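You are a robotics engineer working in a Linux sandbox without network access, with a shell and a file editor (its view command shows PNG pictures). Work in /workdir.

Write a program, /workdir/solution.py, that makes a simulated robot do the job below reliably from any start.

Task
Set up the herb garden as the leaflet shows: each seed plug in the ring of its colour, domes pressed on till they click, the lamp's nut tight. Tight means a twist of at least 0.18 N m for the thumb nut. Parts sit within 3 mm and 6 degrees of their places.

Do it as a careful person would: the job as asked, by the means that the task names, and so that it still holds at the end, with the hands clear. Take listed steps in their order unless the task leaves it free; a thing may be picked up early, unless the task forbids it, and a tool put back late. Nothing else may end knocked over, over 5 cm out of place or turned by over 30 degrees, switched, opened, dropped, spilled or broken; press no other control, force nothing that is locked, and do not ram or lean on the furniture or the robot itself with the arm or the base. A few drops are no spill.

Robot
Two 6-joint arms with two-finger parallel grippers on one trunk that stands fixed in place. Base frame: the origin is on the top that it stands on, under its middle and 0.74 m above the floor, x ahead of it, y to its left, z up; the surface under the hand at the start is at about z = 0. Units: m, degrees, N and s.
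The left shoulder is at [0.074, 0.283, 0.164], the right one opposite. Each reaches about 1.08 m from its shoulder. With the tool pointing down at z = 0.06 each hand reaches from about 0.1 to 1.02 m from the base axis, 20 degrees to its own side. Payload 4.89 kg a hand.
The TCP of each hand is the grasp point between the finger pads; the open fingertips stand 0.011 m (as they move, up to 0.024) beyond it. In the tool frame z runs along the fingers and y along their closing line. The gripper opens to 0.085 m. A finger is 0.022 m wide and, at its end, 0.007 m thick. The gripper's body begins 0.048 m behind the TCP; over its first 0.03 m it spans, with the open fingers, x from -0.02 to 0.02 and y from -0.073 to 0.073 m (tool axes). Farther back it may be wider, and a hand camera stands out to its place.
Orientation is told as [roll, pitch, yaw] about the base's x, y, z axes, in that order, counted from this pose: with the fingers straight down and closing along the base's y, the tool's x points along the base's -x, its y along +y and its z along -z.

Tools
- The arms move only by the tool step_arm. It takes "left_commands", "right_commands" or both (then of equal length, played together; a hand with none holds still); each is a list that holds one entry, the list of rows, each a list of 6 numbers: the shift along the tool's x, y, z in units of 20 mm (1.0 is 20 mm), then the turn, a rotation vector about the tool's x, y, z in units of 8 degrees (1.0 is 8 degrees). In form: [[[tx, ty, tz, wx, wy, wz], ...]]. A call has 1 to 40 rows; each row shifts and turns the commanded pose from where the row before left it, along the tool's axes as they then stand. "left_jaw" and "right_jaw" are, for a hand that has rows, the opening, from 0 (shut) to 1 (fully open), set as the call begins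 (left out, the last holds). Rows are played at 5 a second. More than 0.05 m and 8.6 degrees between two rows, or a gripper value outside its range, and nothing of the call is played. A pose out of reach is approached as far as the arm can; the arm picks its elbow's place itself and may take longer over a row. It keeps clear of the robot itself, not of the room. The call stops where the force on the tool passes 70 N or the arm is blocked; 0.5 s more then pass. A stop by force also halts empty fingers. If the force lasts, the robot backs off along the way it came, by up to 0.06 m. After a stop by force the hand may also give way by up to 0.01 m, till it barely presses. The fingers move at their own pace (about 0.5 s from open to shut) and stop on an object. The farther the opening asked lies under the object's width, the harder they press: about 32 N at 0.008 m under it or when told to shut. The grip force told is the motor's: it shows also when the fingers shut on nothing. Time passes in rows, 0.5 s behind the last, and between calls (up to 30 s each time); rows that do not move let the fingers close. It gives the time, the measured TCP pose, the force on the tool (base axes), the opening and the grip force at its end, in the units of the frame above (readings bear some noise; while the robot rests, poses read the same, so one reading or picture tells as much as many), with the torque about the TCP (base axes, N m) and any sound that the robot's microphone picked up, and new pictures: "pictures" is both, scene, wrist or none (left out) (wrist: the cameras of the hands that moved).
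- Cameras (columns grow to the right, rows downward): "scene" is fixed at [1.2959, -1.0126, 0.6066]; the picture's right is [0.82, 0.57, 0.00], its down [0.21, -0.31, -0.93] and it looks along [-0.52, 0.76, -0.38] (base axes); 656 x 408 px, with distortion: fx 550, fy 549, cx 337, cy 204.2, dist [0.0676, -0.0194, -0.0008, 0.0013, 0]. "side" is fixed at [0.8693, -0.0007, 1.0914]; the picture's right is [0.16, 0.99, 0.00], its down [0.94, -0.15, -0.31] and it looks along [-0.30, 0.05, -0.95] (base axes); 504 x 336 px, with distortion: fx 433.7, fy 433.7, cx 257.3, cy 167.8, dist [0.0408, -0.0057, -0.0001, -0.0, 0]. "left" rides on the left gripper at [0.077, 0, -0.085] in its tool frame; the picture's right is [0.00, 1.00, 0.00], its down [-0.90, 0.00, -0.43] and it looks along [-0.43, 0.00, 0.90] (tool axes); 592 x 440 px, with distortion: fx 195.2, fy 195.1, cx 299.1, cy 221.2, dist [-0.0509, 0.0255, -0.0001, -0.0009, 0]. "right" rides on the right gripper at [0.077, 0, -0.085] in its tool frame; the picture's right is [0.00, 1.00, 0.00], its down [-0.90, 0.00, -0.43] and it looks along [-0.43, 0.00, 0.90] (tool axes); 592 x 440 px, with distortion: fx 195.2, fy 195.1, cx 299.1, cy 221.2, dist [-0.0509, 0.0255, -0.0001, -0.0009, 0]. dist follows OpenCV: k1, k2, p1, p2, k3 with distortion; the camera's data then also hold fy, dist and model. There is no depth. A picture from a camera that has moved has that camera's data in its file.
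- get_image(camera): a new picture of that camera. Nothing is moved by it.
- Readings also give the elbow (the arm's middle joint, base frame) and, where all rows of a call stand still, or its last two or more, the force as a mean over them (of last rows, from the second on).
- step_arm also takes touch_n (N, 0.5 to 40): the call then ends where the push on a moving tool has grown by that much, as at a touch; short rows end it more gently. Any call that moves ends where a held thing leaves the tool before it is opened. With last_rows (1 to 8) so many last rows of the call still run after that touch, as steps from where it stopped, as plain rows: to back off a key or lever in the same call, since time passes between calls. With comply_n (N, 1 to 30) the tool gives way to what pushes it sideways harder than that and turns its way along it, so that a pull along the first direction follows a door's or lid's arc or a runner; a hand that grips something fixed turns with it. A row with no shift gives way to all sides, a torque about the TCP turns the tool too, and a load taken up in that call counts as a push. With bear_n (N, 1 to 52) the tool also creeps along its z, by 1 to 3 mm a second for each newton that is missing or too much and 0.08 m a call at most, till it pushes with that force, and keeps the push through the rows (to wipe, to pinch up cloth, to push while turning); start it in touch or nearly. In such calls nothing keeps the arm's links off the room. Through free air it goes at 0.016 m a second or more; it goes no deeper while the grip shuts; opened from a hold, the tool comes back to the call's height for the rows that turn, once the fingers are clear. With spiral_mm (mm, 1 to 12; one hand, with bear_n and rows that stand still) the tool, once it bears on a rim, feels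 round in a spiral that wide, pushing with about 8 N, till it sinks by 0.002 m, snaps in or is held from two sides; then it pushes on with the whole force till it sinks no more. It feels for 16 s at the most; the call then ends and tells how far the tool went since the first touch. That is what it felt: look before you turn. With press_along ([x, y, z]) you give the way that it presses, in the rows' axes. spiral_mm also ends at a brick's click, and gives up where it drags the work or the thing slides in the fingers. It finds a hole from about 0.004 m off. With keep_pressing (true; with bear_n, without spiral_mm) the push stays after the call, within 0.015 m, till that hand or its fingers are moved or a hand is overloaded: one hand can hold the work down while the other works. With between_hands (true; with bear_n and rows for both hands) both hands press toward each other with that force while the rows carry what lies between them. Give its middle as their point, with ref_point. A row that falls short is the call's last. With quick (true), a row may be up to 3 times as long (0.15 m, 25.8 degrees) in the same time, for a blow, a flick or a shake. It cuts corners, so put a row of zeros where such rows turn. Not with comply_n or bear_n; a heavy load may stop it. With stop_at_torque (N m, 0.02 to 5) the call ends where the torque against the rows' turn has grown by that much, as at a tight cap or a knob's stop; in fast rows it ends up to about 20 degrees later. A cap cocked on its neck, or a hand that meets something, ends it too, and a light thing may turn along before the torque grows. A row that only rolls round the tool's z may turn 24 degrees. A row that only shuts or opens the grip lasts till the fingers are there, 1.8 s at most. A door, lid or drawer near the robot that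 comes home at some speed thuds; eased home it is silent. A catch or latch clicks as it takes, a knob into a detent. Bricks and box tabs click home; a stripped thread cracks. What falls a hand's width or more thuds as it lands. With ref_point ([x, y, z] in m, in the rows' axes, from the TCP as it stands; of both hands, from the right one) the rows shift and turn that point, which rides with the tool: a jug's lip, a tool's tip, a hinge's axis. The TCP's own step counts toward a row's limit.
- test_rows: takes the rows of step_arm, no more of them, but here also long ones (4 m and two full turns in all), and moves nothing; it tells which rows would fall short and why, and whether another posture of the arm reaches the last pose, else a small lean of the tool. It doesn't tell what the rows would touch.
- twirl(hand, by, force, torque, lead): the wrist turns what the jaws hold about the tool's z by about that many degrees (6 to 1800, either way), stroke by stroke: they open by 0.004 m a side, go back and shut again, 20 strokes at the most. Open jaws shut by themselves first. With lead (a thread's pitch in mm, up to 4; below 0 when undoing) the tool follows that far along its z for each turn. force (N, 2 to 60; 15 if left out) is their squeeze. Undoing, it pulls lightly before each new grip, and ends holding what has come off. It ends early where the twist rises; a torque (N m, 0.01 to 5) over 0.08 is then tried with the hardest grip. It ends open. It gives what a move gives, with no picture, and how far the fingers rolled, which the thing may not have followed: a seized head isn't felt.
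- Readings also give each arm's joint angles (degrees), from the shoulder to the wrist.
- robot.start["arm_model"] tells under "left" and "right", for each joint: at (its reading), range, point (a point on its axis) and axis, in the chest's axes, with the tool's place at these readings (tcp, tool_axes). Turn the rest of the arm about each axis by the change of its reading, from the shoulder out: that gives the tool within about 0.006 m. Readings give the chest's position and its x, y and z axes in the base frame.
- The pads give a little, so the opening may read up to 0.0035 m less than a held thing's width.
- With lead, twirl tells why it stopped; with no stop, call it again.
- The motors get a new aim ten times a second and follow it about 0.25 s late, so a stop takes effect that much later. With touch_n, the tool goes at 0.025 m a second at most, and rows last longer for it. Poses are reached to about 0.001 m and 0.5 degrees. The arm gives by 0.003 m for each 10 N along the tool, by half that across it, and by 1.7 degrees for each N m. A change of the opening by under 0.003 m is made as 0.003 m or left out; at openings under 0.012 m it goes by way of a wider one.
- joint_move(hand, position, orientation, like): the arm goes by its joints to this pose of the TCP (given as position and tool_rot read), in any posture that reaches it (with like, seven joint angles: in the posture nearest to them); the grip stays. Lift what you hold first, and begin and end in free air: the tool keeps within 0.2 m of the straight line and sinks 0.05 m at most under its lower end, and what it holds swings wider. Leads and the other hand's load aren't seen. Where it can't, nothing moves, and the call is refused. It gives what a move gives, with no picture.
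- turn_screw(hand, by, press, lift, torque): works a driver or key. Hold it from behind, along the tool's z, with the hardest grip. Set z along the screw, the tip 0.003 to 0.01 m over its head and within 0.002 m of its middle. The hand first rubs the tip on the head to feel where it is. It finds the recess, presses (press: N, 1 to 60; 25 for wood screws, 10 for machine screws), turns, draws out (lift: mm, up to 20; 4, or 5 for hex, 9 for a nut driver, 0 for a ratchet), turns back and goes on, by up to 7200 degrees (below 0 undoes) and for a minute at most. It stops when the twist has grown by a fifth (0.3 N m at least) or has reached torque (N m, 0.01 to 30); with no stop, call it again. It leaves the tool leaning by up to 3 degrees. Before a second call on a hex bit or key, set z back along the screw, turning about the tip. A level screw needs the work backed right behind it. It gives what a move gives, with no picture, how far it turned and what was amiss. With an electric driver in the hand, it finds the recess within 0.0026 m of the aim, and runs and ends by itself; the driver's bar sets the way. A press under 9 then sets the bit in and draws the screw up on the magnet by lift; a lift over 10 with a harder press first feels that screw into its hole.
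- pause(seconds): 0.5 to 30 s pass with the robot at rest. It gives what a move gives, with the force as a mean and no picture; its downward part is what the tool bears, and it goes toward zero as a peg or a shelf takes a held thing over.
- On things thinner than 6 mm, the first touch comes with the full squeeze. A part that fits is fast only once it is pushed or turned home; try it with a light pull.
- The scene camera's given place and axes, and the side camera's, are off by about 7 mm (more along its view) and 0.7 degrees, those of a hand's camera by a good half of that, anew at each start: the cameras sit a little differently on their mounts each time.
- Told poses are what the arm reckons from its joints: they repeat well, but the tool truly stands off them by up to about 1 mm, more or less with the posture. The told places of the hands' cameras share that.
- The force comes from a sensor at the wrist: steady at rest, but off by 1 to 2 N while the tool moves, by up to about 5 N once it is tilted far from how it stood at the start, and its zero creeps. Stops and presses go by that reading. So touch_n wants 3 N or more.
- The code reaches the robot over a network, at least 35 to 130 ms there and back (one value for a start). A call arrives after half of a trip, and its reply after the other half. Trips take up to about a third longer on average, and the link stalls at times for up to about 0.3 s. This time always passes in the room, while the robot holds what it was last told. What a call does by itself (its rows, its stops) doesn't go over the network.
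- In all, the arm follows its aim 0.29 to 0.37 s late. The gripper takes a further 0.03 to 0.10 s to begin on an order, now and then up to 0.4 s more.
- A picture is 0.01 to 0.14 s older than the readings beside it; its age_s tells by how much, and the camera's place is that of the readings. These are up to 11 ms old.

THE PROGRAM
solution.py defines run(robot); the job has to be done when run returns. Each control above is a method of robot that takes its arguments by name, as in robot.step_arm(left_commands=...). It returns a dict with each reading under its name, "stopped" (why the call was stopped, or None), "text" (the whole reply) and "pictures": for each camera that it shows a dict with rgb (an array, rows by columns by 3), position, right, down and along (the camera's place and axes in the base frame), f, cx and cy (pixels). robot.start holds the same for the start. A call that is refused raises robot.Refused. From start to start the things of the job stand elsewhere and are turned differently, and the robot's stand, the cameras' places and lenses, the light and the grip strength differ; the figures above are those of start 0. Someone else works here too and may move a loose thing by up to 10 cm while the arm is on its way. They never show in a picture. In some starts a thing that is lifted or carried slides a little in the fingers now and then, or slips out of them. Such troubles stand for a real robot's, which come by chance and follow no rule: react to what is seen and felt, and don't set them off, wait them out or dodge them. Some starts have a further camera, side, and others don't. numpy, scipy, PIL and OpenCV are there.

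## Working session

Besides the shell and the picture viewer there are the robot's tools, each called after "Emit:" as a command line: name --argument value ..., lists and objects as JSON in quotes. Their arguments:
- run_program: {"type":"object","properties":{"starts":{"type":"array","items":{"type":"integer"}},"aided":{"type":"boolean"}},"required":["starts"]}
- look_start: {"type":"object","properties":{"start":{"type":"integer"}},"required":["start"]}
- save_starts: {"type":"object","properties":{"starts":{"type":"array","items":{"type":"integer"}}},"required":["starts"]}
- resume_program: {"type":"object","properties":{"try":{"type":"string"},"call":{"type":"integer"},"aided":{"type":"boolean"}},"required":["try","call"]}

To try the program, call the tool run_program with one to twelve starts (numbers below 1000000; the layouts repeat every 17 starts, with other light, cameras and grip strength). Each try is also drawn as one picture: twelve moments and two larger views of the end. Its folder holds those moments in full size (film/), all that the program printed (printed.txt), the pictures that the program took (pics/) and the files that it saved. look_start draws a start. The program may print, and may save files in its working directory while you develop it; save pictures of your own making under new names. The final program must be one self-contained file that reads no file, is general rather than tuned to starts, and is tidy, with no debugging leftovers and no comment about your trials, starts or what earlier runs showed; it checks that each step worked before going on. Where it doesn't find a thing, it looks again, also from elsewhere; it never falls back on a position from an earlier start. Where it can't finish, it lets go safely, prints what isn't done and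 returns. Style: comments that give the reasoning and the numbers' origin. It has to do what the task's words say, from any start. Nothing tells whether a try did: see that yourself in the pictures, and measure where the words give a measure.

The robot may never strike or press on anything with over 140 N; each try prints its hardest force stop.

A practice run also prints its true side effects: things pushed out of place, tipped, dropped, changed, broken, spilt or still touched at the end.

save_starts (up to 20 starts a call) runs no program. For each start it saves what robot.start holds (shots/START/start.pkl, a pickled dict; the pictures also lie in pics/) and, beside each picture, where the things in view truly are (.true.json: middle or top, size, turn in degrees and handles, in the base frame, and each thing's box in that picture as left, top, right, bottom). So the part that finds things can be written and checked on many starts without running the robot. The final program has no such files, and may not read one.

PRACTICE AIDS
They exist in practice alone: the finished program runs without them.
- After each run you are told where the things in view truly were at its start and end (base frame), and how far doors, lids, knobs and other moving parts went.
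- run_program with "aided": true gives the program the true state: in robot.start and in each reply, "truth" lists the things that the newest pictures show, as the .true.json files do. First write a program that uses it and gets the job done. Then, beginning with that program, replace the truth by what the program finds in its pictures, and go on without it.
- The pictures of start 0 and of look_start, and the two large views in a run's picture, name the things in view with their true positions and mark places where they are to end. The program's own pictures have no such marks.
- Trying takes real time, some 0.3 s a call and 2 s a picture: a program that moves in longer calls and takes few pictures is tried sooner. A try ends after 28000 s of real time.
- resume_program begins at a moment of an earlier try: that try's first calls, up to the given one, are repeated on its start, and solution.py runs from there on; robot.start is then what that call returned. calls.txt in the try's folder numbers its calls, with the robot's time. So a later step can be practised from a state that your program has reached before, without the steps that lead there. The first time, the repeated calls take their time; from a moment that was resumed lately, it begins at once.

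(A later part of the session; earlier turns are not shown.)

```bash
cd /workdir && cat src/2_vision.py src/4_plan.py
```

```text
# ------------------------------------------------------------------ vision

def ramp(values, start, end):
    return np.clip((values - start) / (end - start), 0, 1)


def colour_maps(rgb):
    """How much each pixel looks like each of the kit's colours, from 0 to 1.

    The table's wood fills much of every picture, so it serves as the white
    balance and the light meter. After that white plastic is neutral, and hue is
    told by u = log(green / red) and v = log(blue / green): wood (-0.16, -0.27),
    tank (0.25, -0.2), green (0.4, -0.75), purple (-0.3, 0.45), dome on wood (0.03, -0.13).
    """
    pixels = cv2.GaussianBlur(rgb.astype(np.float32), (0, 0), 0.7) + 4
    r, g, b = pixels[::3, ::3].reshape(-1, 3).T
    wood = (abs(np.log(g / r) + 0.17) < 0.12) & (abs(np.log(b / g) + 0.28) < 0.11) & (g > 70)
    usual = np.array([1.17, 1.0, 0.76])
    level = np.median(np.c_[r, g, b][wood], axis=0) if wood.mean() > 0.02 else 170 * usual
    r, g, b = cv2.split(pixels * (usual / level).astype(np.float32))
    u, v = np.log(g / r), np.log(b / g)
    green = ramp(u - v, 0.5, 0.85) * ramp(u, 0.0, 0.15)
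    tank = ramp(u, 0.04, 0.15) * (1 - ramp(u - v, 0.7, 1.0))
    top, low = np.maximum(np.maximum(r, g), b), np.minimum(np.minimum(r, g), b)
    plain = ramp(u - v, 0.35, 0.2) * ramp(v - u, 0.3, 0.15) * ramp(g, 0.5, 0.8)
    return {
        "green": green,
        "tank": tank,
        "purple": ramp(v - u, 0.1, 0.45),
        # Wood grows redder in the shade; orange is redder still at any brightness.
        "orange": ramp(0.44 * g - u - v, 0.98, 1.1) * ramp(u, -0.15, -0.25) * ramp(g, 0.25, 0.35),
        "white": ramp(v, -0.17, -0.06) * plain,
        "paper": ramp(v, -0.24, -0.16) * ramp(u, -0.14, -0.08) * plain,
        # Shadow on wood keeps the wood's hue; black plastic is neutral.
        "dark": ramp(top + 1.5 * (top - low), 0.95, 0.7) * (1 - tank * ramp(g, 0.15, 0.3))
        * np.maximum(ramp(v, -0.32, -0.2), ramp(g, 0.22, 0.15)),
        "metal": ramp(v, -0.26, -0.15) * ramp(u, 0.15, 0.05),
        "clear": ramp(u, -0.12, -0.02) * ramp(u, 0.25, 0.15) * ramp(g, 0.4, 0.7),
    }


def sample(image, pixels):
    pixels = pixels.astype(np.float32)
    return cv2.remap(image, pixels[..., 0], pixels[..., 1], cv2.INTER_LINEAR)


class Camera:
    """How a hand camera sits on its tool: as told at the start, and as calibrated."""

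    def __init__(self, picture, tool):
        axes = Rotation.from_matrix(np.c_[picture["right"], picture["down"], picture["along"]])
        self.told = self.mount = relative(tool, frame(picture["position"], axes.as_matrix()))


class View:
    """One picture of a hand camera, with the hand and its load as they stood in it."""

    def __init__(self, picture, camera, tool, opening, load=None):
        self.picture, self.camera, self.f = picture, camera, picture["f"]
        self.hand, self.load = hand(tool, opening), load and replace(load)
        self.size = np.array(picture["rgb"].shape[1::-1])
        self.lab = cv2.cvtColor(picture["rgb"].astype(np.float32) / 255, cv2.COLOR_RGB2Lab)
        self.maps = colour_maps(picture["rgb"])

    @property
    def pose(self):
        return self.hand.pose @ self.camera.mount

    @property
    def eye(self):
        return self.pose[:3, 3]

    def project(self, points):
        """Pixels of these points by OpenCV's lens model; far off for points out of sight."""
        picture, local = self.picture, (points - self.eye) @ self.pose[:3, :3]
        x, y = (local[..., i] / np.maximum(local[..., 2], 1e-4) for i in (0, 1))
        k1, k2, p1, p2, k3 = picture.get("dist", np.zeros(5))
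        r2 = np.minimum(x * x + y * y, 4.5)     # the model holds only as far as the corners
        radial = 1 + r2 * (k1 + r2 * (k2 + r2 * k3))
        tilt = 2 * (p1 * y + p2 * x).clip(-0.05, 0.05)
        return np.stack([self.f * (x * (radial + tilt) + p2 * r2) + picture["cx"],
                         picture.get("fy", self.f) * (y * (radial + tilt) + p1 * r2) + picture["cy"]],
                        axis=-1).clip(-1e4, 1e4)

    def shows(self, points, border=5):
        pixels = self.project(points)
        return ((pixels > border) & (pixels < self.size - border)).all(-1)

    def first_hit(self, points, solids, margin=0.0):
        """Along the rays through these points: the distance to the nearest solid and its colour."""
        eye = self.eye
        rays = unit(points - eye)
        nearest, colours = np.full(len(rays), np.inf), np.full(len(rays), None)
        for solid, pose in solids:
            middle = carry(pose, solid.middle) - eye
            near = np.flatnonzero(middle @ middle - (rays @ middle).clip(0) ** 2
                                  < (solid.radius + 2 * margin) ** 2)
            normals = solid.planes[:, :3] @ pose[:3, :3].T
            outside = normals @ (eye - pose[:3, 3]) + solid.planes[:, 3] - margin
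            if not len(near) or outside.max() < 0:      # the camera's own housing hides nothing
                continue
            slope = rays[near] @ normals.T
            cross = -outside / np.where(abs(slope) < 1e-9, 1e-9, slope)
            enter = np.where(slope < -1e-9, cross, 0).max(1)
            leave = np.where(slope < -1e-9, np.inf, cross).min(1)
            hit = (enter < leave) & (enter < nearest[near])
            nearest[near[hit]], colours[near[hit]] = enter[hit], solid.colour
        return nearest, colours


def silhouette(points, eye, step):
    """Points `step` radians apart round a convex body's outline, and the way out at each."""
    along = unit(points.mean(0) - eye)
    across = unit(np.cross(along, np.eye(3)[np.argmin(abs(along))]))
    depth = (points - eye) @ along
    if depth.min() < 0.005:
        return np.empty((0, 3)), np.empty((0, 3))
    flat = (points - eye) @ np.c_[across, np.cross(along, across)] / depth[:, None]
    order = cv2.convexHull(flat.astype(np.float32) * 1000, returnPoints=False).ravel()
    corners = points[np.r_[order, order[0]]]
    way = np.r_[0, np.cumsum(np.linalg.norm(np.diff(unit(corners - eye), axis=0), axis=1))]
    count = max(12, int(way[-1] / step))
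    at = np.interp((np.arange(count) + 0.5) * way[-1] / count, way, np.arange(len(way)))
    side = np.minimum(at.astype(int), len(order) - 1)
    edges = corners[side + 1] - corners[side]
    outline = corners[side] + (at - side)[:, None] * edges
    out = unit(np.cross(edges, outline - eye))
    return outline, out * np.sign(((outline - points.mean(0)) * out).sum(1))[:, None]


def contours(things, view, step):
    """For each piece that shows: it, its outline, the way out of its colour, and that colour."""
    eye = view.eye
    for thing in things:
        for piece in thing.kind.pieces:
            if not piece.drawn:
                continue
            points, colour = carry(thing.pose, piece.points), piece.colour
            if piece.facing is not None:
                facing = thing.pose[:3, :3] @ piece.facing
                if facing @ unit(eye - points.mean(0)) < 0.12:
                    continue
                if colour == "white" and facing[2] < 0.6:   # a side takes the table's tint
                    colour = None
            outline, out = silhouette(points, eye, step)
            if len(outline):
                yield (piece, thing.pose), outline, out * piece.side, colour


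def clear_contours(things, view, others):
    """The parts of the outlines that nothing hides and that stand against another colour."""
    solids = [s for thing in (*things, *others) if thing.kind is not DOME for s in thing.solids()]
    for (piece, pose), points, out, colour in contours(things, view, 2.5 / view.f):
        distance = np.linalg.norm(points - view.eye, axis=1)
        aside = out * (2 * distance / view.f)[:, None]
        rest = [(s, at) for s, at in solids if not (s is piece and at is pose)]
        inner, _ = view.first_hit(points - aside, rest)
        outer, behind = view.first_hit(points + aside, rest)
        fingers, _ = view.first_hit(points, view.hand.solids(), margin=1.5 * MM)
        # Rays two pixels aside meet the part's own faces a little nearer than the edge is.
        keep = np.minimum(inner, outer) > 0.975 * distance
        keep &= (fingers > distance) & view.shows(points)
        if colour is not None and piece.side > 0:
            keep &= behind != colour
        if keep.any():
            yield points[keep], out[keep], colour


def find_edges(view, points, out, colour, reach):
    """How many pixels farther out the edge lies at each point, and how much it is to be believed.

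    1 is an edge where the colour ends, 0.5 a clear one whose colour is lost to glare or shade.
    """
    size = (np.linalg.norm(points - view.eye, axis=1) / view.f)[:, None]
    start = view.project(points)
    across = view.project(points + size * out) - start
    along = view.project(points + size * np.cross(out, unit(points - view.eye))) - start
    steps = np.arange(-reach - 2, reach + 2.01, 1 / 3)
    lines = start[:, None] + steps[:, None] * across[:, None]
    profile = sum(sample(view.lab, lines + k * along[:, None]) for k in (-1, 0, 1)) / 3
    # Colour steps are taken over 4/3 pixel, the colour on either side 2 pixels off.
    change = np.linalg.norm(profile[:, 8:-4] - profile[:, 4:-8], axis=2)
    steps = steps[6:-6]
    fitting = np.ones_like(change)
    if colour is not None:
        like = sample(view.maps[colour], lines)
        fitting = (like[:, :-12] - 0.75 * like[:, 12:]).clip(0.01)
    peaks = np.zeros(change.shape, bool)
    peaks[:, 1:-1] = (change[:, 1:-1] >= change[:, :-2]) & (change[:, 1:-1] > change[:, 2:])
    worth = peaks * np.sqrt(change) * fitting * np.exp(-0.5 * (steps / reach) ** 2)
    best = np.arange(len(points)), worth.argmax(1)
    weight = (change - 0.6 * change[best][:, None]).clip(0) * (abs(steps - steps[best[1], None]) < 1.4)
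    # Grain makes steps of up to about 3 units of Lab.
    belief = np.where(fitting[best] > 0.15, change[best] > 3, 0.5 * (change[best] > 6)) * peaks[best]
    return (weight * steps).sum(1) / (weight.sum(1) + 1e-9), belief


def motion_rows(points, pull, pivot, axes):
    """Pixels that each edge point moves for each of the six amounts of twist()."""
    return np.c_[pull @ axes, np.cross(points - pivot, pull) @ axes]


def observe(things, view, others, reach):
    """Edge points, their pixels per metre outward, their offsets, and the belief in each."""
    rows = [(np.empty((0, 3)), np.empty((0, 3)), np.empty(0), np.empty(0))]
    for points, out, colour in clear_contours(things, view, others):
        pull = out * (view.f / np.linalg.norm(points - view.eye, axis=1))[:, None]
        rows.append((points, pull, *find_edges(view, points, out, colour, reach)))
    return [np.concatenate(column) for column in zip(*rows)]


def agreement(things, view, others):
    """The share of the outline that the picture bears out to a pixel; 0 if little of it shows.

    Pieces, and the sides of a piece, count by the root of their length, since it
    is the small ones (stud, socket, a bar's ends) that tell what and where a thing
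    is. An edge of no known colour says less than one with a colour.
    """
    borne_out = total = 0
    for points, out, colour in clear_contours(things, view, others):
        offsets, belief = find_edges(view, points, out, colour, 2)
        weight = np.sqrt(len(points)) * (1 if colour else 0.3)
        alike = (out @ out.T > 0.9).sum(1)
        borne_out += weight * np.average(belief * ramp(abs(offsets), 1.5, 0.9), weights=alike ** -0.5)
        total += weight
    return borne_out / max(total, 4)


def spread(shift, lift, tilt, spin):
    """How far a pose may be off: sideways and up in millimetres, tilt and spin in degrees."""
    return np.r_[MM * np.array([shift, shift, lift]), np.radians([tilt, tilt, spin])] + 1e-7


def fit(things, views, others, doubt, reaches=(6, 4, 2, 2), about=None, camera=None):
    """Move the things as one body till their outlines lie on the edges in all the views.

    `doubt` is how far off their pose may be, along and about the axes of the
    frame `about` (the base's axes at their middle if left out). With `camera`,
    its mount is solved as well. Returns the agreement in the view where it is worst.
    """
    about = frame(things[0].middle) if about is None else about
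    pivot, axes = about[:3, 3], about[:3, :3]
    # Mounts are off by some 5 mm and 0.5 degrees. Blur and bevels make a thing
    # look up to a pixel fatter or thinner, which must not be taken for nearer or farther.
    mount = spread(0, 0, 0, 0) if camera is None else spread(6, 6, 0.6, 0.6)
    doubt = np.r_[doubt, mount, np.full(len(views), 0.6)]
    total = np.zeros(len(doubt))
    for reach in reaches:
        rows, offsets = [], []
        for view, fatter in zip(views, np.eye(len(views))):
            points, pull, offset, belief = observe(things, view, others, reach)
            found = belief == 1
            rows.append(np.c_[motion_rows(points, pull, pivot, axes),
                              -motion_rows(points, pull, view.eye, view.pose[:3, :3]),
                              np.tile(fatter, (len(points), 1))][found] * doubt)
            offsets.append(offset[found])
        rows, offsets, step = np.vstack(rows), np.concatenate(offsets), np.zeros(len(doubt))
        # Neighbouring points err alike, so each counts as good to a pixel only.
        for scale in (reach, reach / 2, reach / 4, reach / 5):
            weighted = rows.T / (1 + ((offsets - rows @ step) / scale) ** 2)
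            step = np.linalg.solve(weighted @ rows + np.eye(len(doubt)), weighted @ offsets - total)
        total[:12] += step[:12]
        motion = twist((step * doubt)[:6], pivot, axes)
        pivot = carry(motion, pivot)
        for thing in things:
            thing.pose = motion @ thing.pose
        if camera is not None:
            camera.mount = camera.mount @ twist((step * doubt)[6:12], np.zeros(3))
    return min(agreement(things, view, others) for view in views)


def in_plain_sight(thing, view, others):
    """Whether the view shows enough of the thing, from steeply enough, to judge it by."""
    points = thing.points
    solids = [s for other in (view.hand, *others) if other.kind is not DOME for s in other.solids()]
    free = view.first_hit(points, solids)[0] > np.linalg.norm(points - view.eye, axis=1) - 3 * MM
    inside = view.shows(points)
    return inside.mean() > 0.8 and (inside & free).mean() > 0.55 and angle(
        view.eye - thing.middle, Z) < 52


class Plan:
    """A picture laid flat on a level plane, where a thing that slides keeps its looks."""

    CELL = 2.5 * MM
    HALF = 0.55

    def __init__(self, view, height, others):
        self.view, self.height, self.others, self.maps = view, height, others, {}
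        self.corner = view.eye[:2] - self.HALF
        steps = np.arange(0, 2 * self.HALF, self.CELL)
        x, y = np.meshgrid(self.corner[0] + steps, self.corner[1] + steps)
        self.points = np.dstack([x, y, np.full_like(x, height)])
        self.pixels = view.project(self.points)

    def map(self, colour):
        """That colour's map, less the hand and the known things that have the same colour."""
        if colour not in self.maps:
            alike = ("white", "paper", "clear") if colour in ("white", "clear") else (colour,)
            solids = self.view.hand.solids() + [s for thing in self.others for s in thing.solids()
                                                if s[0].colour in alike]
            coarse = self.points[1::3, 1::3]
            depth, _ = self.view.first_hit(coarse.reshape(-1, 3), solids, margin=4 * MM)
            free = np.isinf(depth).reshape(coarse.shape[:2]).astype(np.float32)
            self.maps[colour] = (sample(self.view.maps[colour], self.pixels)
                                 * cv2.resize(free, self.points.shape[:2]))
        return self.maps[colour]

    def cells(self, points):
        """The cells in which these points show, and how much the plane magnifies them."""
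        eye = self.view.eye
        scale = (eye[2] - self.height) / np.maximum(eye[2] - points[:, 2:], 0.02)
        return (eye[:2] + (points[:, :2] - eye[:2]) * scale - self.corner) / self.CELL, scale

    def blobs(self, kind, count):
        """Places where there is a patch of this kind's colour and about its size."""
        patch, size = self.map(kind.colour), kind.radius / self.CELL
        shrunk = cv2.resize(patch, None, fx=0.5, fy=0.5, interpolation=cv2.INTER_AREA)
        # The surround counts so much that the edge of a wide area, such as the floor, scores 0.
        standing_out = (cv2.GaussianBlur(shrunk, (0, 0), size / 10)
                        - 1.7 * cv2.GaussianBlur(shrunk, (0, 0), size / 2))
        places = self.points[::2, ::2]
        standing_out *= within_reach(places)
        for _ in range(count):
            row, column = np.unravel_index(standing_out.argmax(), standing_out.shape)
            if standing_out[row, column] < 0.06:
                return
            yield places[row, column, :2]
            cv2.circle(standing_out, (int(column), int(row)), int(size / 2) + 1, 0, -1)

    def match(self, guesses, radius):
        """Slide each guess (a list of things) by up to `radius` to where its colours stand out most.

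        Returns (contrast, shift) for each.
        """
        band = np.clip(guesses[0][0].kind.radius / 14, 3.5 * MM, 9 * MM)
        steps = np.arange(-radius, radius + 1e-6, max(0.8 * band, radius / 14))
        shifts = np.array([(x, y) for x in steps for y in steps if np.hypot(x, y) < 1.1 * radius])
        soft, results = {}, []
        for things in guesses:
            total, count = np.zeros(len(shifts)), 8
            step = 1.5 * band / np.linalg.norm(things[0].middle - self.view.eye)
            for _, points, out, colour in contours(things, self.view, step):
                if colour is None:
                    continue
                if colour not in soft:
                    soft[colour] = cv2.GaussianBlur(self.map(colour), (0, 0), 0.6 * band / self.CELL)
                for sign in (1, -1):
                    cells, scale = self.cells(points - sign * band * out)
                    total += sign * sample(soft[colour],
                                           cells + shifts[:, None] * scale / self.CELL).sum(1)
                count += len(points)
            results.append((total.max() / count, np.r_[shifts[total.argmax()], 0]))
        return results


def within_reach(places):
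    """The part of the table before the robot that the hands can work on from above."""
    return (places[..., 0] > 0.1) & (places[..., 0] < 0.85) & (abs(places[..., 1]) < 0.7)


def ways_to_lie(kind, rests, place, floor):
    """The kind at this place in these rests, in steps of turn that move its ends by 2 cm."""
    step = np.clip(np.degrees(0.02 / kind.radius), 8, 30)
    for axis, tilt in rests:
        spins = [0] if kind.round and tilt % 180 == 0 else np.arange(0, 360, step)
        for spin in spins:
            thing = Thing(kind, turn(Z, spin) @ turn(axis, tilt))
            thing.pose[:3, 3] = *(place - thing.middle[:2]), floor - thing.foot
            yield thing


def search(kind, view, others, floor, fallen=False):
    """Poses in which this kind fits the view when it lies at about that height, the surest first.

    A thing that has fallen may lie in any of its rests, and may turn up in
    several, as from afar it looks much the same either way up.
    """
    rests = kind.rests if fallen else kind.rests[:1]
    plan = Plan(view, next(ways_to_lie(kind, rests, np.zeros(2), floor)).middle[2], others)
    found = []
    for place in plan.blobs(kind, 4 if kind.radius > 0.1 else 8):
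        guesses = list(ways_to_lie(kind, rests, place, floor))
        matches = plan.match([[thing] for thing in guesses], max(0.7 * kind.radius, 0.02))
        ranked = sorted(zip(matches, guesses), key=lambda pair: -pair[0][0])
        tried = []
        for (contrast, shift), thing in ranked:
            if contrast < max(0.2, 0.65 * ranked[0][0][0]) or len(tried) == 5:
                break
            # The next step of turn leads to the same fit; other ways round deserve their own.
            axes = (2,) if kind.round else (0, 2)
            if any(all(angle(thing.pose[:3, i], pose[:3, i]) < 50 for i in axes) for pose in tried):
                continue
            tried.append(thing.pose)
            thing.pose = shifted(thing.pose, shift)
            sure = fit([thing], [view], others, spread(20, 4, 1, 15), reaches=(8, 6, 4, 2, 2))
            if sure > 0.6 and within_reach(thing.middle) and view.shows(thing.points).mean() > 0.6:
                found.append((sure + 0.3 * contrast, thing))
    return [thing for _, thing in sorted(found, key=lambda pair: -pair[0])]


# ---------------------------------------------------------------- planning

TRAY = 5 * MM       # the floor of the trays, over the table
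SPARE = 10 * MM     # the jaws open this much wider than a part


@dataclass
class Grasp:
    arm: Arm
    hold: np.ndarray    # the tool's pose in the part's frame
    width: float


def holds(part):
    """The ways to take this part as it lies: the tool's pose in its frame, and the width."""
    kind = part.kind
    for lean, (way, width) in itertools.product(kind.leans, kind.closings):
        axes = np.c_[np.cross(way, -Z), way, -Z] @ turn(Y, lean)[:3, :3]
        # A leaning fingertip, 22 mm wide, reaches lowest with its corner.
        slant = np.radians(abs(lean))
        beyond = MM * (kind.reach - 11 * np.sin(slant)) / np.cos(slant) - fingertip(width * MM)
        tool = part.pose @ frame(MM * np.array(kind.grip) + beyond * axes[:, 2], axes)
        short = min(part.foot, TRAY) + 1.5 * MM - hand(tool, width * MM).foot
        if angle(tool[:3, 2], -Z) < 66 and abs(tool[2, 1]) < 0.12 and short < 10 * MM:
            yield relative(part.pose, shifted(tool, max(short, 0) * Z)), width * MM


class Room:
    """What stands in one arm's way: these things, and the other arm where it parks."""

    def __init__(self, arm, other, things):
        self.arm, self.costs = arm, {}
        self.things = [*things, hand(other.parking, 0.085)]
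        points = np.vstack([thing.points for thing in self.things])
        centres, radii = other.skeleton(other.solve(other.parking))
        self.centres, self.radii = np.vstack([points, centres]), np.r_[np.zeros(len(points)), radii]

    def for_links(self, joints):
        """How much room the arm's links have; none if the arm can't get there."""
        if joints is None:
            return -np.inf
        centres, radii = self.arm.skeleton(joints)
        return (cdist(centres, self.centres) - radii[:, None] - self.radii).min()

    def cost(self, tool, opening):
        """How little this pose of the hand is to be liked; infinite if it can't be had.

        One unit is 30 degrees of lean, or a thing 7 mm from the hand.
        """
        key = (*(tool.ravel() * 2000).round(), opening)
        if key not in self.costs:
            self.costs[key] = np.inf
            joints, above = self.arm.solve(tool), self.arm.solve(shifted(tool, 0.07 * Z))
            if (links := min(self.for_links(joints), self.for_links(above))) > 5 * MM:
                gaps = np.array([gap(hand(tool, opening), thing, 0.015) for thing in self.things])
                if (gaps > MM).all():
                    self.costs[key] = (angle(tool[:3, 2], -Z) / 30 + abs(joints[5]) / 400
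                                       + 2 * ramp(gaps, 0.015, 0).sum() + 3 * ramp(links, 0.03, 0))
        return self.costs[key]

    def best_seat(self, kind, hold, seat, opening, coming_from):
        """Of the turns about z in which the part fits its seat, the best: (cost, turn)."""
        wrist, options = self.arm.solve(coming_from)[5], [(np.inf, 0)]
        for spin in kind.spins:
            tool = shifted(seat, kind.play * MM * Z) @ turn(Z, spin) @ hold
            cost = self.cost(tool, opening)
            if np.isfinite(cost):
                # From the tank's back the camera sees socket and stud; from the front it doesn't.
                blind = 0 if kind.round else 1 - tool[:3, 0] @ seat[:3, 1]
                options.append((cost + blind + abs(self.arm.solve(tool)[5] - wrist) / 400, spin))
        return min(options)

    def best_grasp(self, part, seat):
        """The best way for this arm to take the part so that it can also set it: (cost, grasp)."""
        options = [(self.cost(part.pose @ hold, width + SPARE), hold, width)
                   for hold, width in holds(part)]
        least, best = np.inf, None
        for cost, hold, width in sorted(options, key=lambda option: option[0]):
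            if cost >= least:
                break
            cost += self.best_seat(part.kind, hold, seat, width + SPARE, part.pose @ hold)[0]
            if cost < least:
                least, best = cost, Grasp(self.arm, hold, width)
        # Other things being equal, the part goes to the arm on its side.
        return least + 4 * abs(part.middle[1] - self.arm.pivots[0, 1]), best

    def is_free(self, tool, opening, links=0.012):
        """Whether the arm can pass through this pose with room to spare.

        Hand and load stay above 9 cm, which clears any part that stands where none is known.
        """
        arm, joints = self.arm, self.arm.solve(tool)
        movers = [hand(tool, opening)] + ([Thing(arm.load.kind, tool @ arm.grasp)] if arm.load else [])
        return (min(mover.foot for mover in movers) > 0.09 and self.for_links(joints) > links
                and all(gap(a, b) > 0.016 for a in movers for b in self.things))

    def near(self, tool, opening):
        """The free pose nearest to this one: higher, or where the arm swings or stretches less."""
        back = unit((self.arm.pivots[0] - tool[:3, 3]) * (1, 1, 0))
        ways = itertools.product(np.arange(0, 0.35, 0.015), np.arange(0, 0.26, 0.025),
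                                 (-self.arm.outward, back))
        for up, aside, way in sorted(ways, key=lambda way: way[0] + 1.5 * way[1]):
            pose = shifted(tool, up * Z + aside * way)
            if self.is_free(pose, opening):
                return pose
        raise Mishap(f"the {self.arm.side} arm can't get there")

    def route(self, goal, opening):
        """Rows to the goal: up, across at the lowest height that is free, and down."""
        arm = self.arm
        # Where an end of the way is tight for the links, the way need not be wider.
        links = min(0.012, *(self.for_links(joints) - 0.002 for pose in (arm.tool, goal)
                             if (joints := arm.solve(pose)) is not None), 1)
        for height in max(arm.tool[2, 3], goal[2, 3]) + np.arange(0, 0.4, 0.015):
            start, end = (shifted(pose, (height - pose[2, 3]) * Z) for pose in (arm.tool, goal))
            first, last = arm.solve(start), arm.solve(end)
            if first is None or last is None:
                continue
            across = line(start, end, arm.roll_sign * (last[5] - first[5]))
            if all(self.is_free(pose, opening, links) for pose in (end, start, *across)):
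                up = line(arm.tool, start) if height > arm.tool[2, 3] else []
                return up + across + (line(end, goal) if height > goal[2, 3] else []) + [goal]
        raise Mishap(f"the {arm.side} arm finds no free way")
```

```bash
cd /workdir && cat dev/tail.py dev/fs.py dev/lg.py dev/ed.py dev/sl.py
```

```text
# ---- development only: record the replies
import pickle as _pickle, traceback as _traceback, time as _time
_run = run


class _Recorder:
    def __init__(self, robot):
        self._robot, self.start, self.Refused, self.log = robot, robot.start, robot.Refused, []

    def __getattr__(self, name):
        def call(**arguments):
            cpu = _time.process_time()
            try:
                reply = getattr(self._robot, name)(**arguments)
            except self.Refused as refusal:
                self.log.append((name, arguments, {"refused": str(refusal)}, cpu))
                raise
            kept = dict(reply)
            kept["pictures"] = {c: {k: v for k, v in p.items() if k != "rgb"}
                                for c, p in (reply.get("pictures") or {}).items()}
            self.log.append((name, arguments, kept, cpu))
            extra = [l for l in reply["text"].split("\n") if l.startswith("heard") or "leant" in l]
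            if extra and extra != ["heard: snap"]:
                print("   #", len(self.log), extra)
            return reply
        return call


_FITS, _fit, _look = [], fit, Arm.look


def fit(things, views, others, doubt, *a, **k):
    import sys
    who, T = sys._getframe(1).f_code.co_name, lambda ts: [(t.kind.name, t.pose) for t in ts]
    before = T(things)
    sure = _fit(things, views, others, doubt, *a, **k)
    if who != "search":
        _FITS.append(dict(who=who, n=len(_recorder.log), before=before, after=T(things), others=T(others), doubt=doubt, a=a,
                          sure=sure, views=[(v.n, v.hand.pose, v.opening_, v.camera.mount) for v in views]))
    return sure


def _tagged(self):
    view = _look(self)
    view.n, view.opening_ = len(_recorder.log), self.opening
    return view


Arm.look = _tagged
_print = print


def print(*words):
    _print("[%d]" % len(_recorder.log), *words) if not str(words[0]).startswith("Done") else _DONE.append(len(_recorder.log))


_DONE = []


def run(robot):
    global _recorder
    recorder = _recorder = _Recorder(robot)
    began = _time.time()
    try:
        _run(recorder)
    except Exception:
        print(_traceback.format_exc())
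    finally:
        print("calls", len(recorder.log), "cpu %.0f wall %.0f" % (_time.process_time(), _time.time() - began))
        print("steps ended at", _DONE)
        _pickle.dump(_FITS, open("fits.pkl", "wb"))
        _pickle.dump((dict(robot.start), recorder.log), open("record.pkl", "wb"))
"""the stored fits of a run.  fs.py RUN [from to] [show ids] [scale]"""
from rp import *
KINDS={k.name:k for k in (TANK,LEAFLET,*KIT)}
class Run:
    def __init__(s,run):
        s.R=Replay(run); s.fits=pickle.load(open(s.R.dir+'/fits.pkl','rb')); s.cache={}
    def view(s,spec):
        n,tool,op,mount=spec
        if n not in s.cache:
            p=list(s.R.log[n-1][2]['pictures'].values())[0]; c=cam(); c.mount=mount
            v=View(dict(p,rgb=cv2.imread(s.R.files[n])[:,:,::-1].copy()),c,tool,op); v.n=n; s.cache[n]=v
            if len(s.cache)>40: s.cache.pop(next(iter(s.cache)))
        return s.cache[n]
    def things(s,ts): return [Thing(KINDS[k],p.copy()) for k,p in ts]
    def truth(s,n): return s.R.log[n-1][2].get('truth',[])
    def line(s,i):
        f=s.fits[i]; t=s.things(f['after'])[0]; b=s.things(f['before'])[0]
        return 'fit[%d] %s v%s %.2f %s moved %s%s'%(i,f['who'],[v[0] for v in f['views']],f['sure'],desc(t),np.round((t.middle-b.middle)*1000,1).tolist(),vs_truth(t,s.truth(f['views'][-1][0])))
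    def show(s,ids,scale=2,crop=True,path='../tmp/a.png'):
        sheet([overlay(s.view(v),s.things(s.fits[i]['after']),s.things(s.fits[i]['others']),scale=scale,crop=crop,text='%d v%d %.2f'%(i,v[0],s.fits[i]['sure'])) for i in ids for v in s.fits[i]['views']],path,1800)
if __name__=='__main__':
    r=Run(sys.argv[1]); a,b=int(sys.argv[2]),int(sys.argv[3])
    for n in range(a,min(b,len(r.R.log))+1):
        if r.R.log[n-1][0]!='get_image':
            from lg import brief as br
            print(br(n,*r.R.log[n-1][:3]).replace(', ',',')[:200])
        F=[i for i,f in enumerate(r.fits) if f['n']==n]
        tr=[i for i in F if r.fits[i]['who']=='trial']
        keep=set(tr[:1]+sorted(tr,key=lambda i:-r.fits[i]['sure'])[:1])
        for i in F:
            f=r.fits[i]
            if (f['who']=='forget_moved' and f['sure']>.55) or (f['who']=='trial' and i not in keep): continue
            print('    ',r.line(i))
    if len(sys.argv)>4: r.show(list(map(int,sys.argv[4].split(','))),float(sys.argv[5]) if len(sys.argv)>5 else 2,crop=len(sys.argv)<=6)
"""print the raw log of a run: lg.py RUN from to"""
import sys,pickle,numpy as np
def brief(n,nm,args,r):
    if 'refused' in r: return '#%d %s REFUSED %s'%(n,nm,r['refused'])
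    if nm=='get_image': return '#%d img %s'%(n,args['camera'])
    h='left' if 'left_commands' in args or args.get('hand')=='left' else 'right'
    return '#%d t%.0f %s%s r%d %s p%s %s F%s w%.1f g%.0f %s %s'%(n,r['t'],'' if nm=='step_arm' else nm+' ',h[0],len(args.get(h+'_commands',[[]])[0]),' '.join('%s=%s'%(k.replace(h+'_',''),round(v,3) if isinstance(v,float) else v) for k,v in args.items() if 'commands' not in k and k not in('press_along','hand')),np.round(np.array(r[h+'_position'])*1000,1).tolist(),r[h+'_tool_rot'],r[h+'_ft_force'],r[h+'_width']*1000,r[h+'_finger_force'],(r['stopped'] or '')[:60],[l for l in r['text'].split('\n') if l.startswith(('heard','fingers rolled')) or 'leant' in l] or '')
if __name__=='__main__':
    st,log=pickle.load(open('/workdir/runs/%s/record.pkl'%sys.argv[1],'rb'))
    for i in range(int(sys.argv[2]),min(int(sys.argv[3]),len(log))+1): print(brief(i,*log[i-1][:3]).replace(', ',','))
def sub(p,old,new):
    s=open(p).read(); assert s.count(old)==1,(p,old[:60],s.count(old)); open(p,'w').write(s.replace(old,new))
def between(p,a,b,new):
    s=open(p).read(); assert s.count(a)==1,(a,s.count(a)); i=s.index(a); j=s.index(b,i) if b else len(s); open(p,'w').write(s[:i]+new+s[j:])
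SH,V,A,P,T=['/workdir/src/%s.py'%n for n in('1_shapes','2_vision','3_arm','4_plan','5_task')]
"""in-hand motion by truth: sl.py RUN..."""
from t0 import *
def tool(r,h): return frame(r[h+'_position'],Rotation.from_euler('xyz',r[h+'_tool_rot'],degrees=True).as_matrix())@DOWN
for run in sys.argv[1:]:
    st,log=pickle.load(open(f'/workdir/runs/{run}/record.pkl','rb')); last=st; truth=[]; held=None; print(run)
    for i,(nm,a,r,_) in enumerate(log):
        if 'refused' in r: continue
        if nm!='get_image':
            h='left' if 'left_commands' in a or a.get('hand')=='left' else 'right'
            on=r[h+'_finger_force']>8 and r[h+'_width']>.005
            if on and not held and truth:
                T=tool(r,h); c=min([t for t in truth if 'tray' not in t['name']],key=lambda t:np.linalg.norm(np.array(t['centre'])-T[:3,3])+(0 if 'post' not in t['name'] else -.02))
                held=(h,c['name'],relative(T,frame(c['centre']))[:3,3]); line_='#%d %s g%.0f:'%(i+1,c['name'],r[h+'_finger_force'])
            elif held and held[0]==h and not on:
                print('  ',line_[:230],'LOST' if r[h+'_width']<.005 or 'left the tool' in (r['stopped'] or '') else ''); held=None
            last=r
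        else:
            truth=r.get('truth',[])
            if held:
                T=tool(last,held[0]); C=[t for t in truth if t['name']==held[1]]
                if C:
                    c=min(C,key=lambda t:np.linalg.norm(np.array(t['centre'])-T[:3,3])); d=relative(T,frame(c['centre']))[:3,3]-held[2]
                    line_+=' [%d %d %d t%s]'%(*np.round(d*1000),c.get('tilt'))
```

```bash
cd /workdir/dev && for s in 6 7 8 9 10 11 14 15 16 19 20 29; do echo "== $s"; cat ../runs/014_start$s/printed.txt | cut -c1-160 | head -24; done
```

```text
== 6
[323] The herb garden is set up.
[323] calls 323 cpu 100 wall 1292
[323] steps ended at [66, 83, 100, 117, 138, 155, 172, 194, 213, 233, 254, 272, 309]
== 7
[372] The herb garden is set up.
[372] calls 372 cpu 97 wall 1407
[372] steps ended at [65, 82, 99, 117, 136, 155, 172, 196, 215, 236, 316, 334, 358]
== 8
[309] The thumb nut has to be tried again: the nut is not to be felt.
[366] The thumb nut has to be tried again: no nut was found.
[424] The thumb nut has to be tried again: no nut was found.
[482] The thumb nut has to be tried again: no nut was found.
[482] Gave up: the thumb nut could not be fitted.
[495] Not done: thumb nut.
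[495] calls 495 cpu 124 wall 1543
[495] steps ended at [70, 88, 105, 123, 143, 161, 179, 200, 220, 241, 262, 279]
== 9
[163] The orange basket has to be tried again: the basket does not go in.
[173] The orange basket has to be tried again: the basket was not where it had been seen.
[376] The post has to be tried again: the post does not go in.
[445] The post has to be tried again: the post does not go in.
[457] The post has to be tried again: the post is not in the fingers.
[589] The herb garden is set up.
[589] calls 589 cpu 158 wall 1941
[589] steps ended at [65, 82, 100, 190, 210, 229, 247, 268, 288, 308, 530, 549, 574]
== 10
[14] Looking again: the left arm finds no free way.
[14] Looking again: the right arm finds no free way.
[25] Looking again: the left arm finds no free way.
[39] Looking again: the left arm finds no free way.
[50] Looking again: the left arm finds no free way.
[64] Looking again: the left arm finds no free way.
[78] Looking again: the left arm finds no free way.
[92] Looking again: the left arm finds no free way.
[106] Looking again: the left arm finds no free way.
[109] Looking again: the right arm finds no free way.
[120] Looking again: the left arm finds no free way.
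[134] Looking again: the left arm finds no free way.
[148] Looking again: the left arm finds no free way.
[162] Looking again: the left arm finds no free way.
[164] Looking again: the right arm can't get there.
[166] Looking again: the right arm can't get there.
[168] Gave up: the tank was not found.
[169] Not done: deck, green basket, purple basket, orange basket, green plug, purple plug, orange plug, green dome, purple dome, orange dome, post, lamp, thumb 
[169] calls 169 cpu 23 wall 411
[169] steps ended at []
== 11
[329] The thumb nut has to be tried again: the nut is not to be felt.
[384] The thumb nut has to be tried again: no nut was found.
[440] The thumb nut has to be tried again: no nut was found.
[496] The thumb nut has to be tried again: no nut was found.
[496] Gave up: the thumb nut could not be fitted.
[509] Not done: thumb nut.
[509] calls 509 cpu 129 wall 1625
[509] steps ended at [68, 85, 102, 119, 139, 158, 176, 196, 215, 235, 278, 295]
== 14
[347] The herb garden is set up.
[347] calls 347 cpu 105 wall 1316
[347] steps ended at [80, 97, 114, 131, 154, 174, 192, 215, 236, 259, 285, 304, 333]
== 15
[327] The herb garden is set up.
[327] calls 327 cpu 99 wall 1331
[327] steps ended at [64, 84, 101, 119, 138, 157, 174, 199, 220, 240, 272, 290, 313]
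== 16
[9] Looking again: the tank is not where it was seen.
[330] The herb garden is set up.
[330] calls 330 cpu 97 wall 1330
[330] steps ended at [71, 88, 106, 124, 142, 159, 179, 201, 220, 241, 262, 279, 315]
== 19
[307] The herb garden is set up.
[307] calls 307 cpu 94 wall 1213
[307] steps ended at [52, 70, 87, 108, 126, 144, 165, 186, 207, 228, 264, 281, 306]
== 20
[343] The herb garden is set up.
[343] calls 343 cpu 103 wall 1322
[343] steps ended at [64, 81, 98, 115, 136, 153, 170, 191, 212, 231, 276, 295, 329]
== 29
[27] Looking from elsewhere: the right arm can't get there.
[36] Looking from elsewhere: the right arm can't get there.
[58] The deck has to be tried again: the basket was not where it had been seen.
[339] The herb garden is set up.
[339] calls 339 cpu 105 wall 1276
[339] steps ended at [76, 93, 113, 132, 150, 169, 187, 207, 228, 248, 267, 287, 324]
```

```bash
cd /workdir/dev && python3 lg.py 014_start8 286 311 | cut -c1-230; echo; python3 lg.py 014_start6 280 309 | cut -c1-230
```

```text
#286 t665 l r4 jaw=0.0 p[624.7,302.7,32.4] [0.1,0.0,0.1] F[0.3,0.4,1.1] w28.8 g34  
#287 t672 l r32  p[588.8,-205.2,303.7] [0.2,0.1,-51.5] F[0.8,0.3,0.4] w28.8 g35  
#288 img left
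#289 t675 l r6  p[557.2,-161.3,287.3] [0.2,0.1,-51.5] F[0.7,0.7,0.6] w28.8 g35  
#290 img left
#291 t677 l r3  p[557.1,-161.4,287.2] [0.2,0.1,-52.0] F[0.9,0.2,0.3] w28.8 g35  
#292 t678 l r3  p[557.1,-161.4,287.2] [0.2,0.1,-52.0] F[0.9,0.4,0.4] w28.8 g35  
#293 t679 l r3  p[557.1,-161.1,288.1] [0.2,0.1,-52.0] F[0.7,0.5,0.3] w28.8 g34  
#294 t681 l r10 touch_n=4 p[556.4,-160.9,279.4] [0.2,0.1,-52.0] F[0.5,0.5,1.1] w28.8 g35 stopped in row 6 (left hand): the force on the tool changed  
#295 t682 l r3 bear_n=6 p[556.7,-161.2,279.3] [0.2,-0.1,-52.0] F[0.4,0.4,6.6] w28.8 g35  
#296 t683 l r2  p[557.0,-161.1,284.9] [0.2,0.1,-52.0] F[0.8,0.4,0.2] w28.8 g34  
#297 t685 l r7  p[557.3,-161.5,287.8] [-0.3,0.0,-52.0] F[0.6,0.3,0.5] w28.8 g35  
#298 img left
#299 t687 l r3  p[557.2,-161.4,287.8] [-0.3,0.0,-52.0] F[0.4,0.3,0.6] w28.8 g35  
#300 t689 l r11 touch_n=4 p[557.3,-161.7,277.8] [-0.3,0.0,-52.0] F[0.8,-0.1,1.0] w28.8 g34 stopped in row 7 (left hand): the force on the tool changed  
#301 t690 l r3 bear_n=6 p[557.9,-162.1,274.5] [-0.3,0.0,-52.0] F[1.1,-0.3,0.7] w28.8 g35  
#302 t691 l r5 touch_n=4 p[557.5,-162.5,271.3] [-0.3,-0.1,-52.0] F[0.7,-1.1,0.7] w28.8 g35 stopped in row 4 (left hand): the force on the tool changed  
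#303 t693 l r3 bear_n=6 p[557.8,-162.0,271.2] [-0.4,-0.1,-52.0] F[0.6,-2.1,6.7] w28.8 g35  
#304 t756 twirl l r0 by=1800 force=15 lead=1.0 torque=0.252 p[557.9,-164.5,269.8] [0.9,0.0,168.0] F[0.9,0.3,0.4] w43.6 g0  ['fingers rolled: 1040.0']
#305 t818 twirl l r0 by=1800 force=15 lead=1.0 torque=0.252 p[559.1,-163.5,268.9] [0.2,-0.1,168.4] F[0.5,0.6,0.5] w43.2 g0  ['fingers rolled: 900.0']
#306 t851 twirl l r0 by=1800 force=15 lead=1.0 torque=0.252 p[558.8,-162.9,269.7] [0.3,0.5,-20.4] F[1.0,0.4,0.5] w42.0 g0 the twist at the wrist rose to the torque asked for ['fingers rolled: 230.0']
#307 t853 l r6  p[556.8,-161.6,306.5] [0.2,0.0,-20.4] F[1.1,0.3,0.1] w42.0 g0  
#308 t855 l r4 jaw=0.0 p[556.7,-161.5,306.4] [0.2,0.0,-20.4] F[0.9,-0.1,0.1] w0.0 g28  
#309 t858 l r13 touch_n=4 p[556.6,-161.4,277.5] [0.2,-0.1,-20.4] F[0.6,0.3,2.6] w0.0 g27  
#310 t864 l r24 jaw=1.0 p[550.0,299.4,238.8] [-0.1,0.1,-0.3] F[0.7,0.7,0.5] w85.2 g0  
#311 img left

#280 t673 l r4 jaw=0.0 p[613.4,354.7,32.6] [0.0,0.3,2.5] F[0.6,-0.5,0.9] w28.8 g40  
#281 t680 l r32  p[596.1,-170.5,304.5] [0.0,0.6,-47.0] F[0.8,-0.2,0.3] w28.1 g40  
#282 img left
#283 t683 l r7  p[542.8,-111.4,286.2] [0.0,0.6,-47.5] F[0.4,-0.7,0.6] w28.1 g40  
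#284 img left
#285 t684 l r3  p[541.8,-112.0,286.2] [0.0,0.6,-47.5] F[0.7,-0.6,0.5] w28.1 g40  
#286 t686 l r11 touch_n=4 p[541.8,-112.2,277.0] [0.0,0.6,-47.5] F[1.2,-0.9,1.3] w28.1 g40 stopped in row 7 (left hand): the force on the tool changed  
#287 t688 l r3 bear_n=6 p[541.5,-111.8,276.9] [0.0,0.4,-47.5] F[1.6,-2.2,4.1] w28.1 g40  
#288 t689 l r2  p[541.6,-111.8,283.5] [0.0,0.4,-47.5] F[0.7,-0.5,-0.1] w28.1 g40  
#289 t691 l r7  p[540.9,-110.6,286.0] [0.0,0.4,-47.5] F[0.6,-0.4,0.4] w28.1 g40  
#290 img left
#291 t693 l r3  p[541.0,-110.6,286.0] [0.0,0.4,-47.5] F[0.6,-0.6,0.5] w28.1 g40  
#292 t694 l r3  p[541.0,-110.6,286.1] [0.0,0.4,-47.5] F[0.9,-0.4,0.4] w28.1 g40  
#293 t696 l r11 touch_n=4 p[541.1,-111.2,277.9] [0.0,0.4,-47.5] F[1.0,-0.9,1.2] w28.1 g40 stopped in row 7 (left hand): the force on the tool changed  
#294 t697 l r3 bear_n=6 p[541.1,-111.3,277.8] [0.0,0.3,-47.5] F[0.7,-1.3,4.2] w28.1 g40  
#295 t698 l r2  p[540.9,-110.6,284.0] [0.0,0.4,-47.5] F[0.6,-0.7,0.2] w28.1 g40  
#296 t701 l r7  p[540.7,-111.0,286.7] [0.0,0.4,-47.5] F[0.9,-0.4,0.4] w28.1 g40  
#297 img left
#298 t702 l r3  p[541.8,-112.4,286.6] [0.0,0.4,-47.5] F[0.7,-0.5,0.7] w28.1 g40  
#299 t705 l r11 touch_n=4 p[542.1,-112.9,270.5] [0.0,0.3,-47.5] F[1.1,-1.6,0.9] w28.1 g40 stopped in row 9 (left hand): the force on the tool changed  
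#300 t706 l r3 bear_n=6 p[542.1,-112.9,270.5] [0.0,0.3,-47.5] F[1.2,-1.7,6.4] w28.1 g40  
#301 t771 twirl l r0 by=1800 force=15 lead=1.0 torque=0.252 p[542.6,-114.7,268.0] [0.3,0.3,172.8] F[0.5,-0.7,0.3] w42.5 g0  ['fingers rolled: 1040.0']
#302 t834 twirl l r0 by=1800 force=15 lead=1.0 torque=0.252 p[543.9,-114.4,265.7] [0.3,-0.1,173.7] F[0.2,-0.3,0.2] w42.5 g0  ['fingers rolled: 900.0']
#303 t868 twirl l r0 by=1800 force=15 lead=1.0 torque=0.252 p[543.9,-114.9,265.5] [0.0,-0.5,-15.3] F[0.3,-0.5,0.4] w43.2 g0 the twist at the wrist rose to the torque asked for ['fingers rolled: 226.0']
#304 t870 l r6  p[541.9,-111.8,305.2] [0.0,0.1,-15.3] F[0.4,-0.7,-0.1] w43.2 g0  
#305 t872 l r4 jaw=0.0 p[541.4,-111.3,305.2] [0.0,0.1,-15.3] F[0.5,-1.1,0.2] w0.0 g30  
#306 t875 l r13 touch_n=4 p[541.7,-111.3,278.6] [0.0,0.1,-15.3] F[0.3,-0.3,1.2] w0.0 g29 stopped in row 13 (left hand): the force on the tool changed 
#307 t877 l r3 bear_n=3 p[541.7,-111.3,278.6] [-0.1,0.0,-15.3] F[0.3,-0.5,2.9] w0.0 g29  
#308 t878 l r5 jaw=0.471 p[541.0,-111.7,304.9] [-0.1,0.0,-15.3] F[0.5,-0.5,0.3] w40.1 g0  
#309 img left
```

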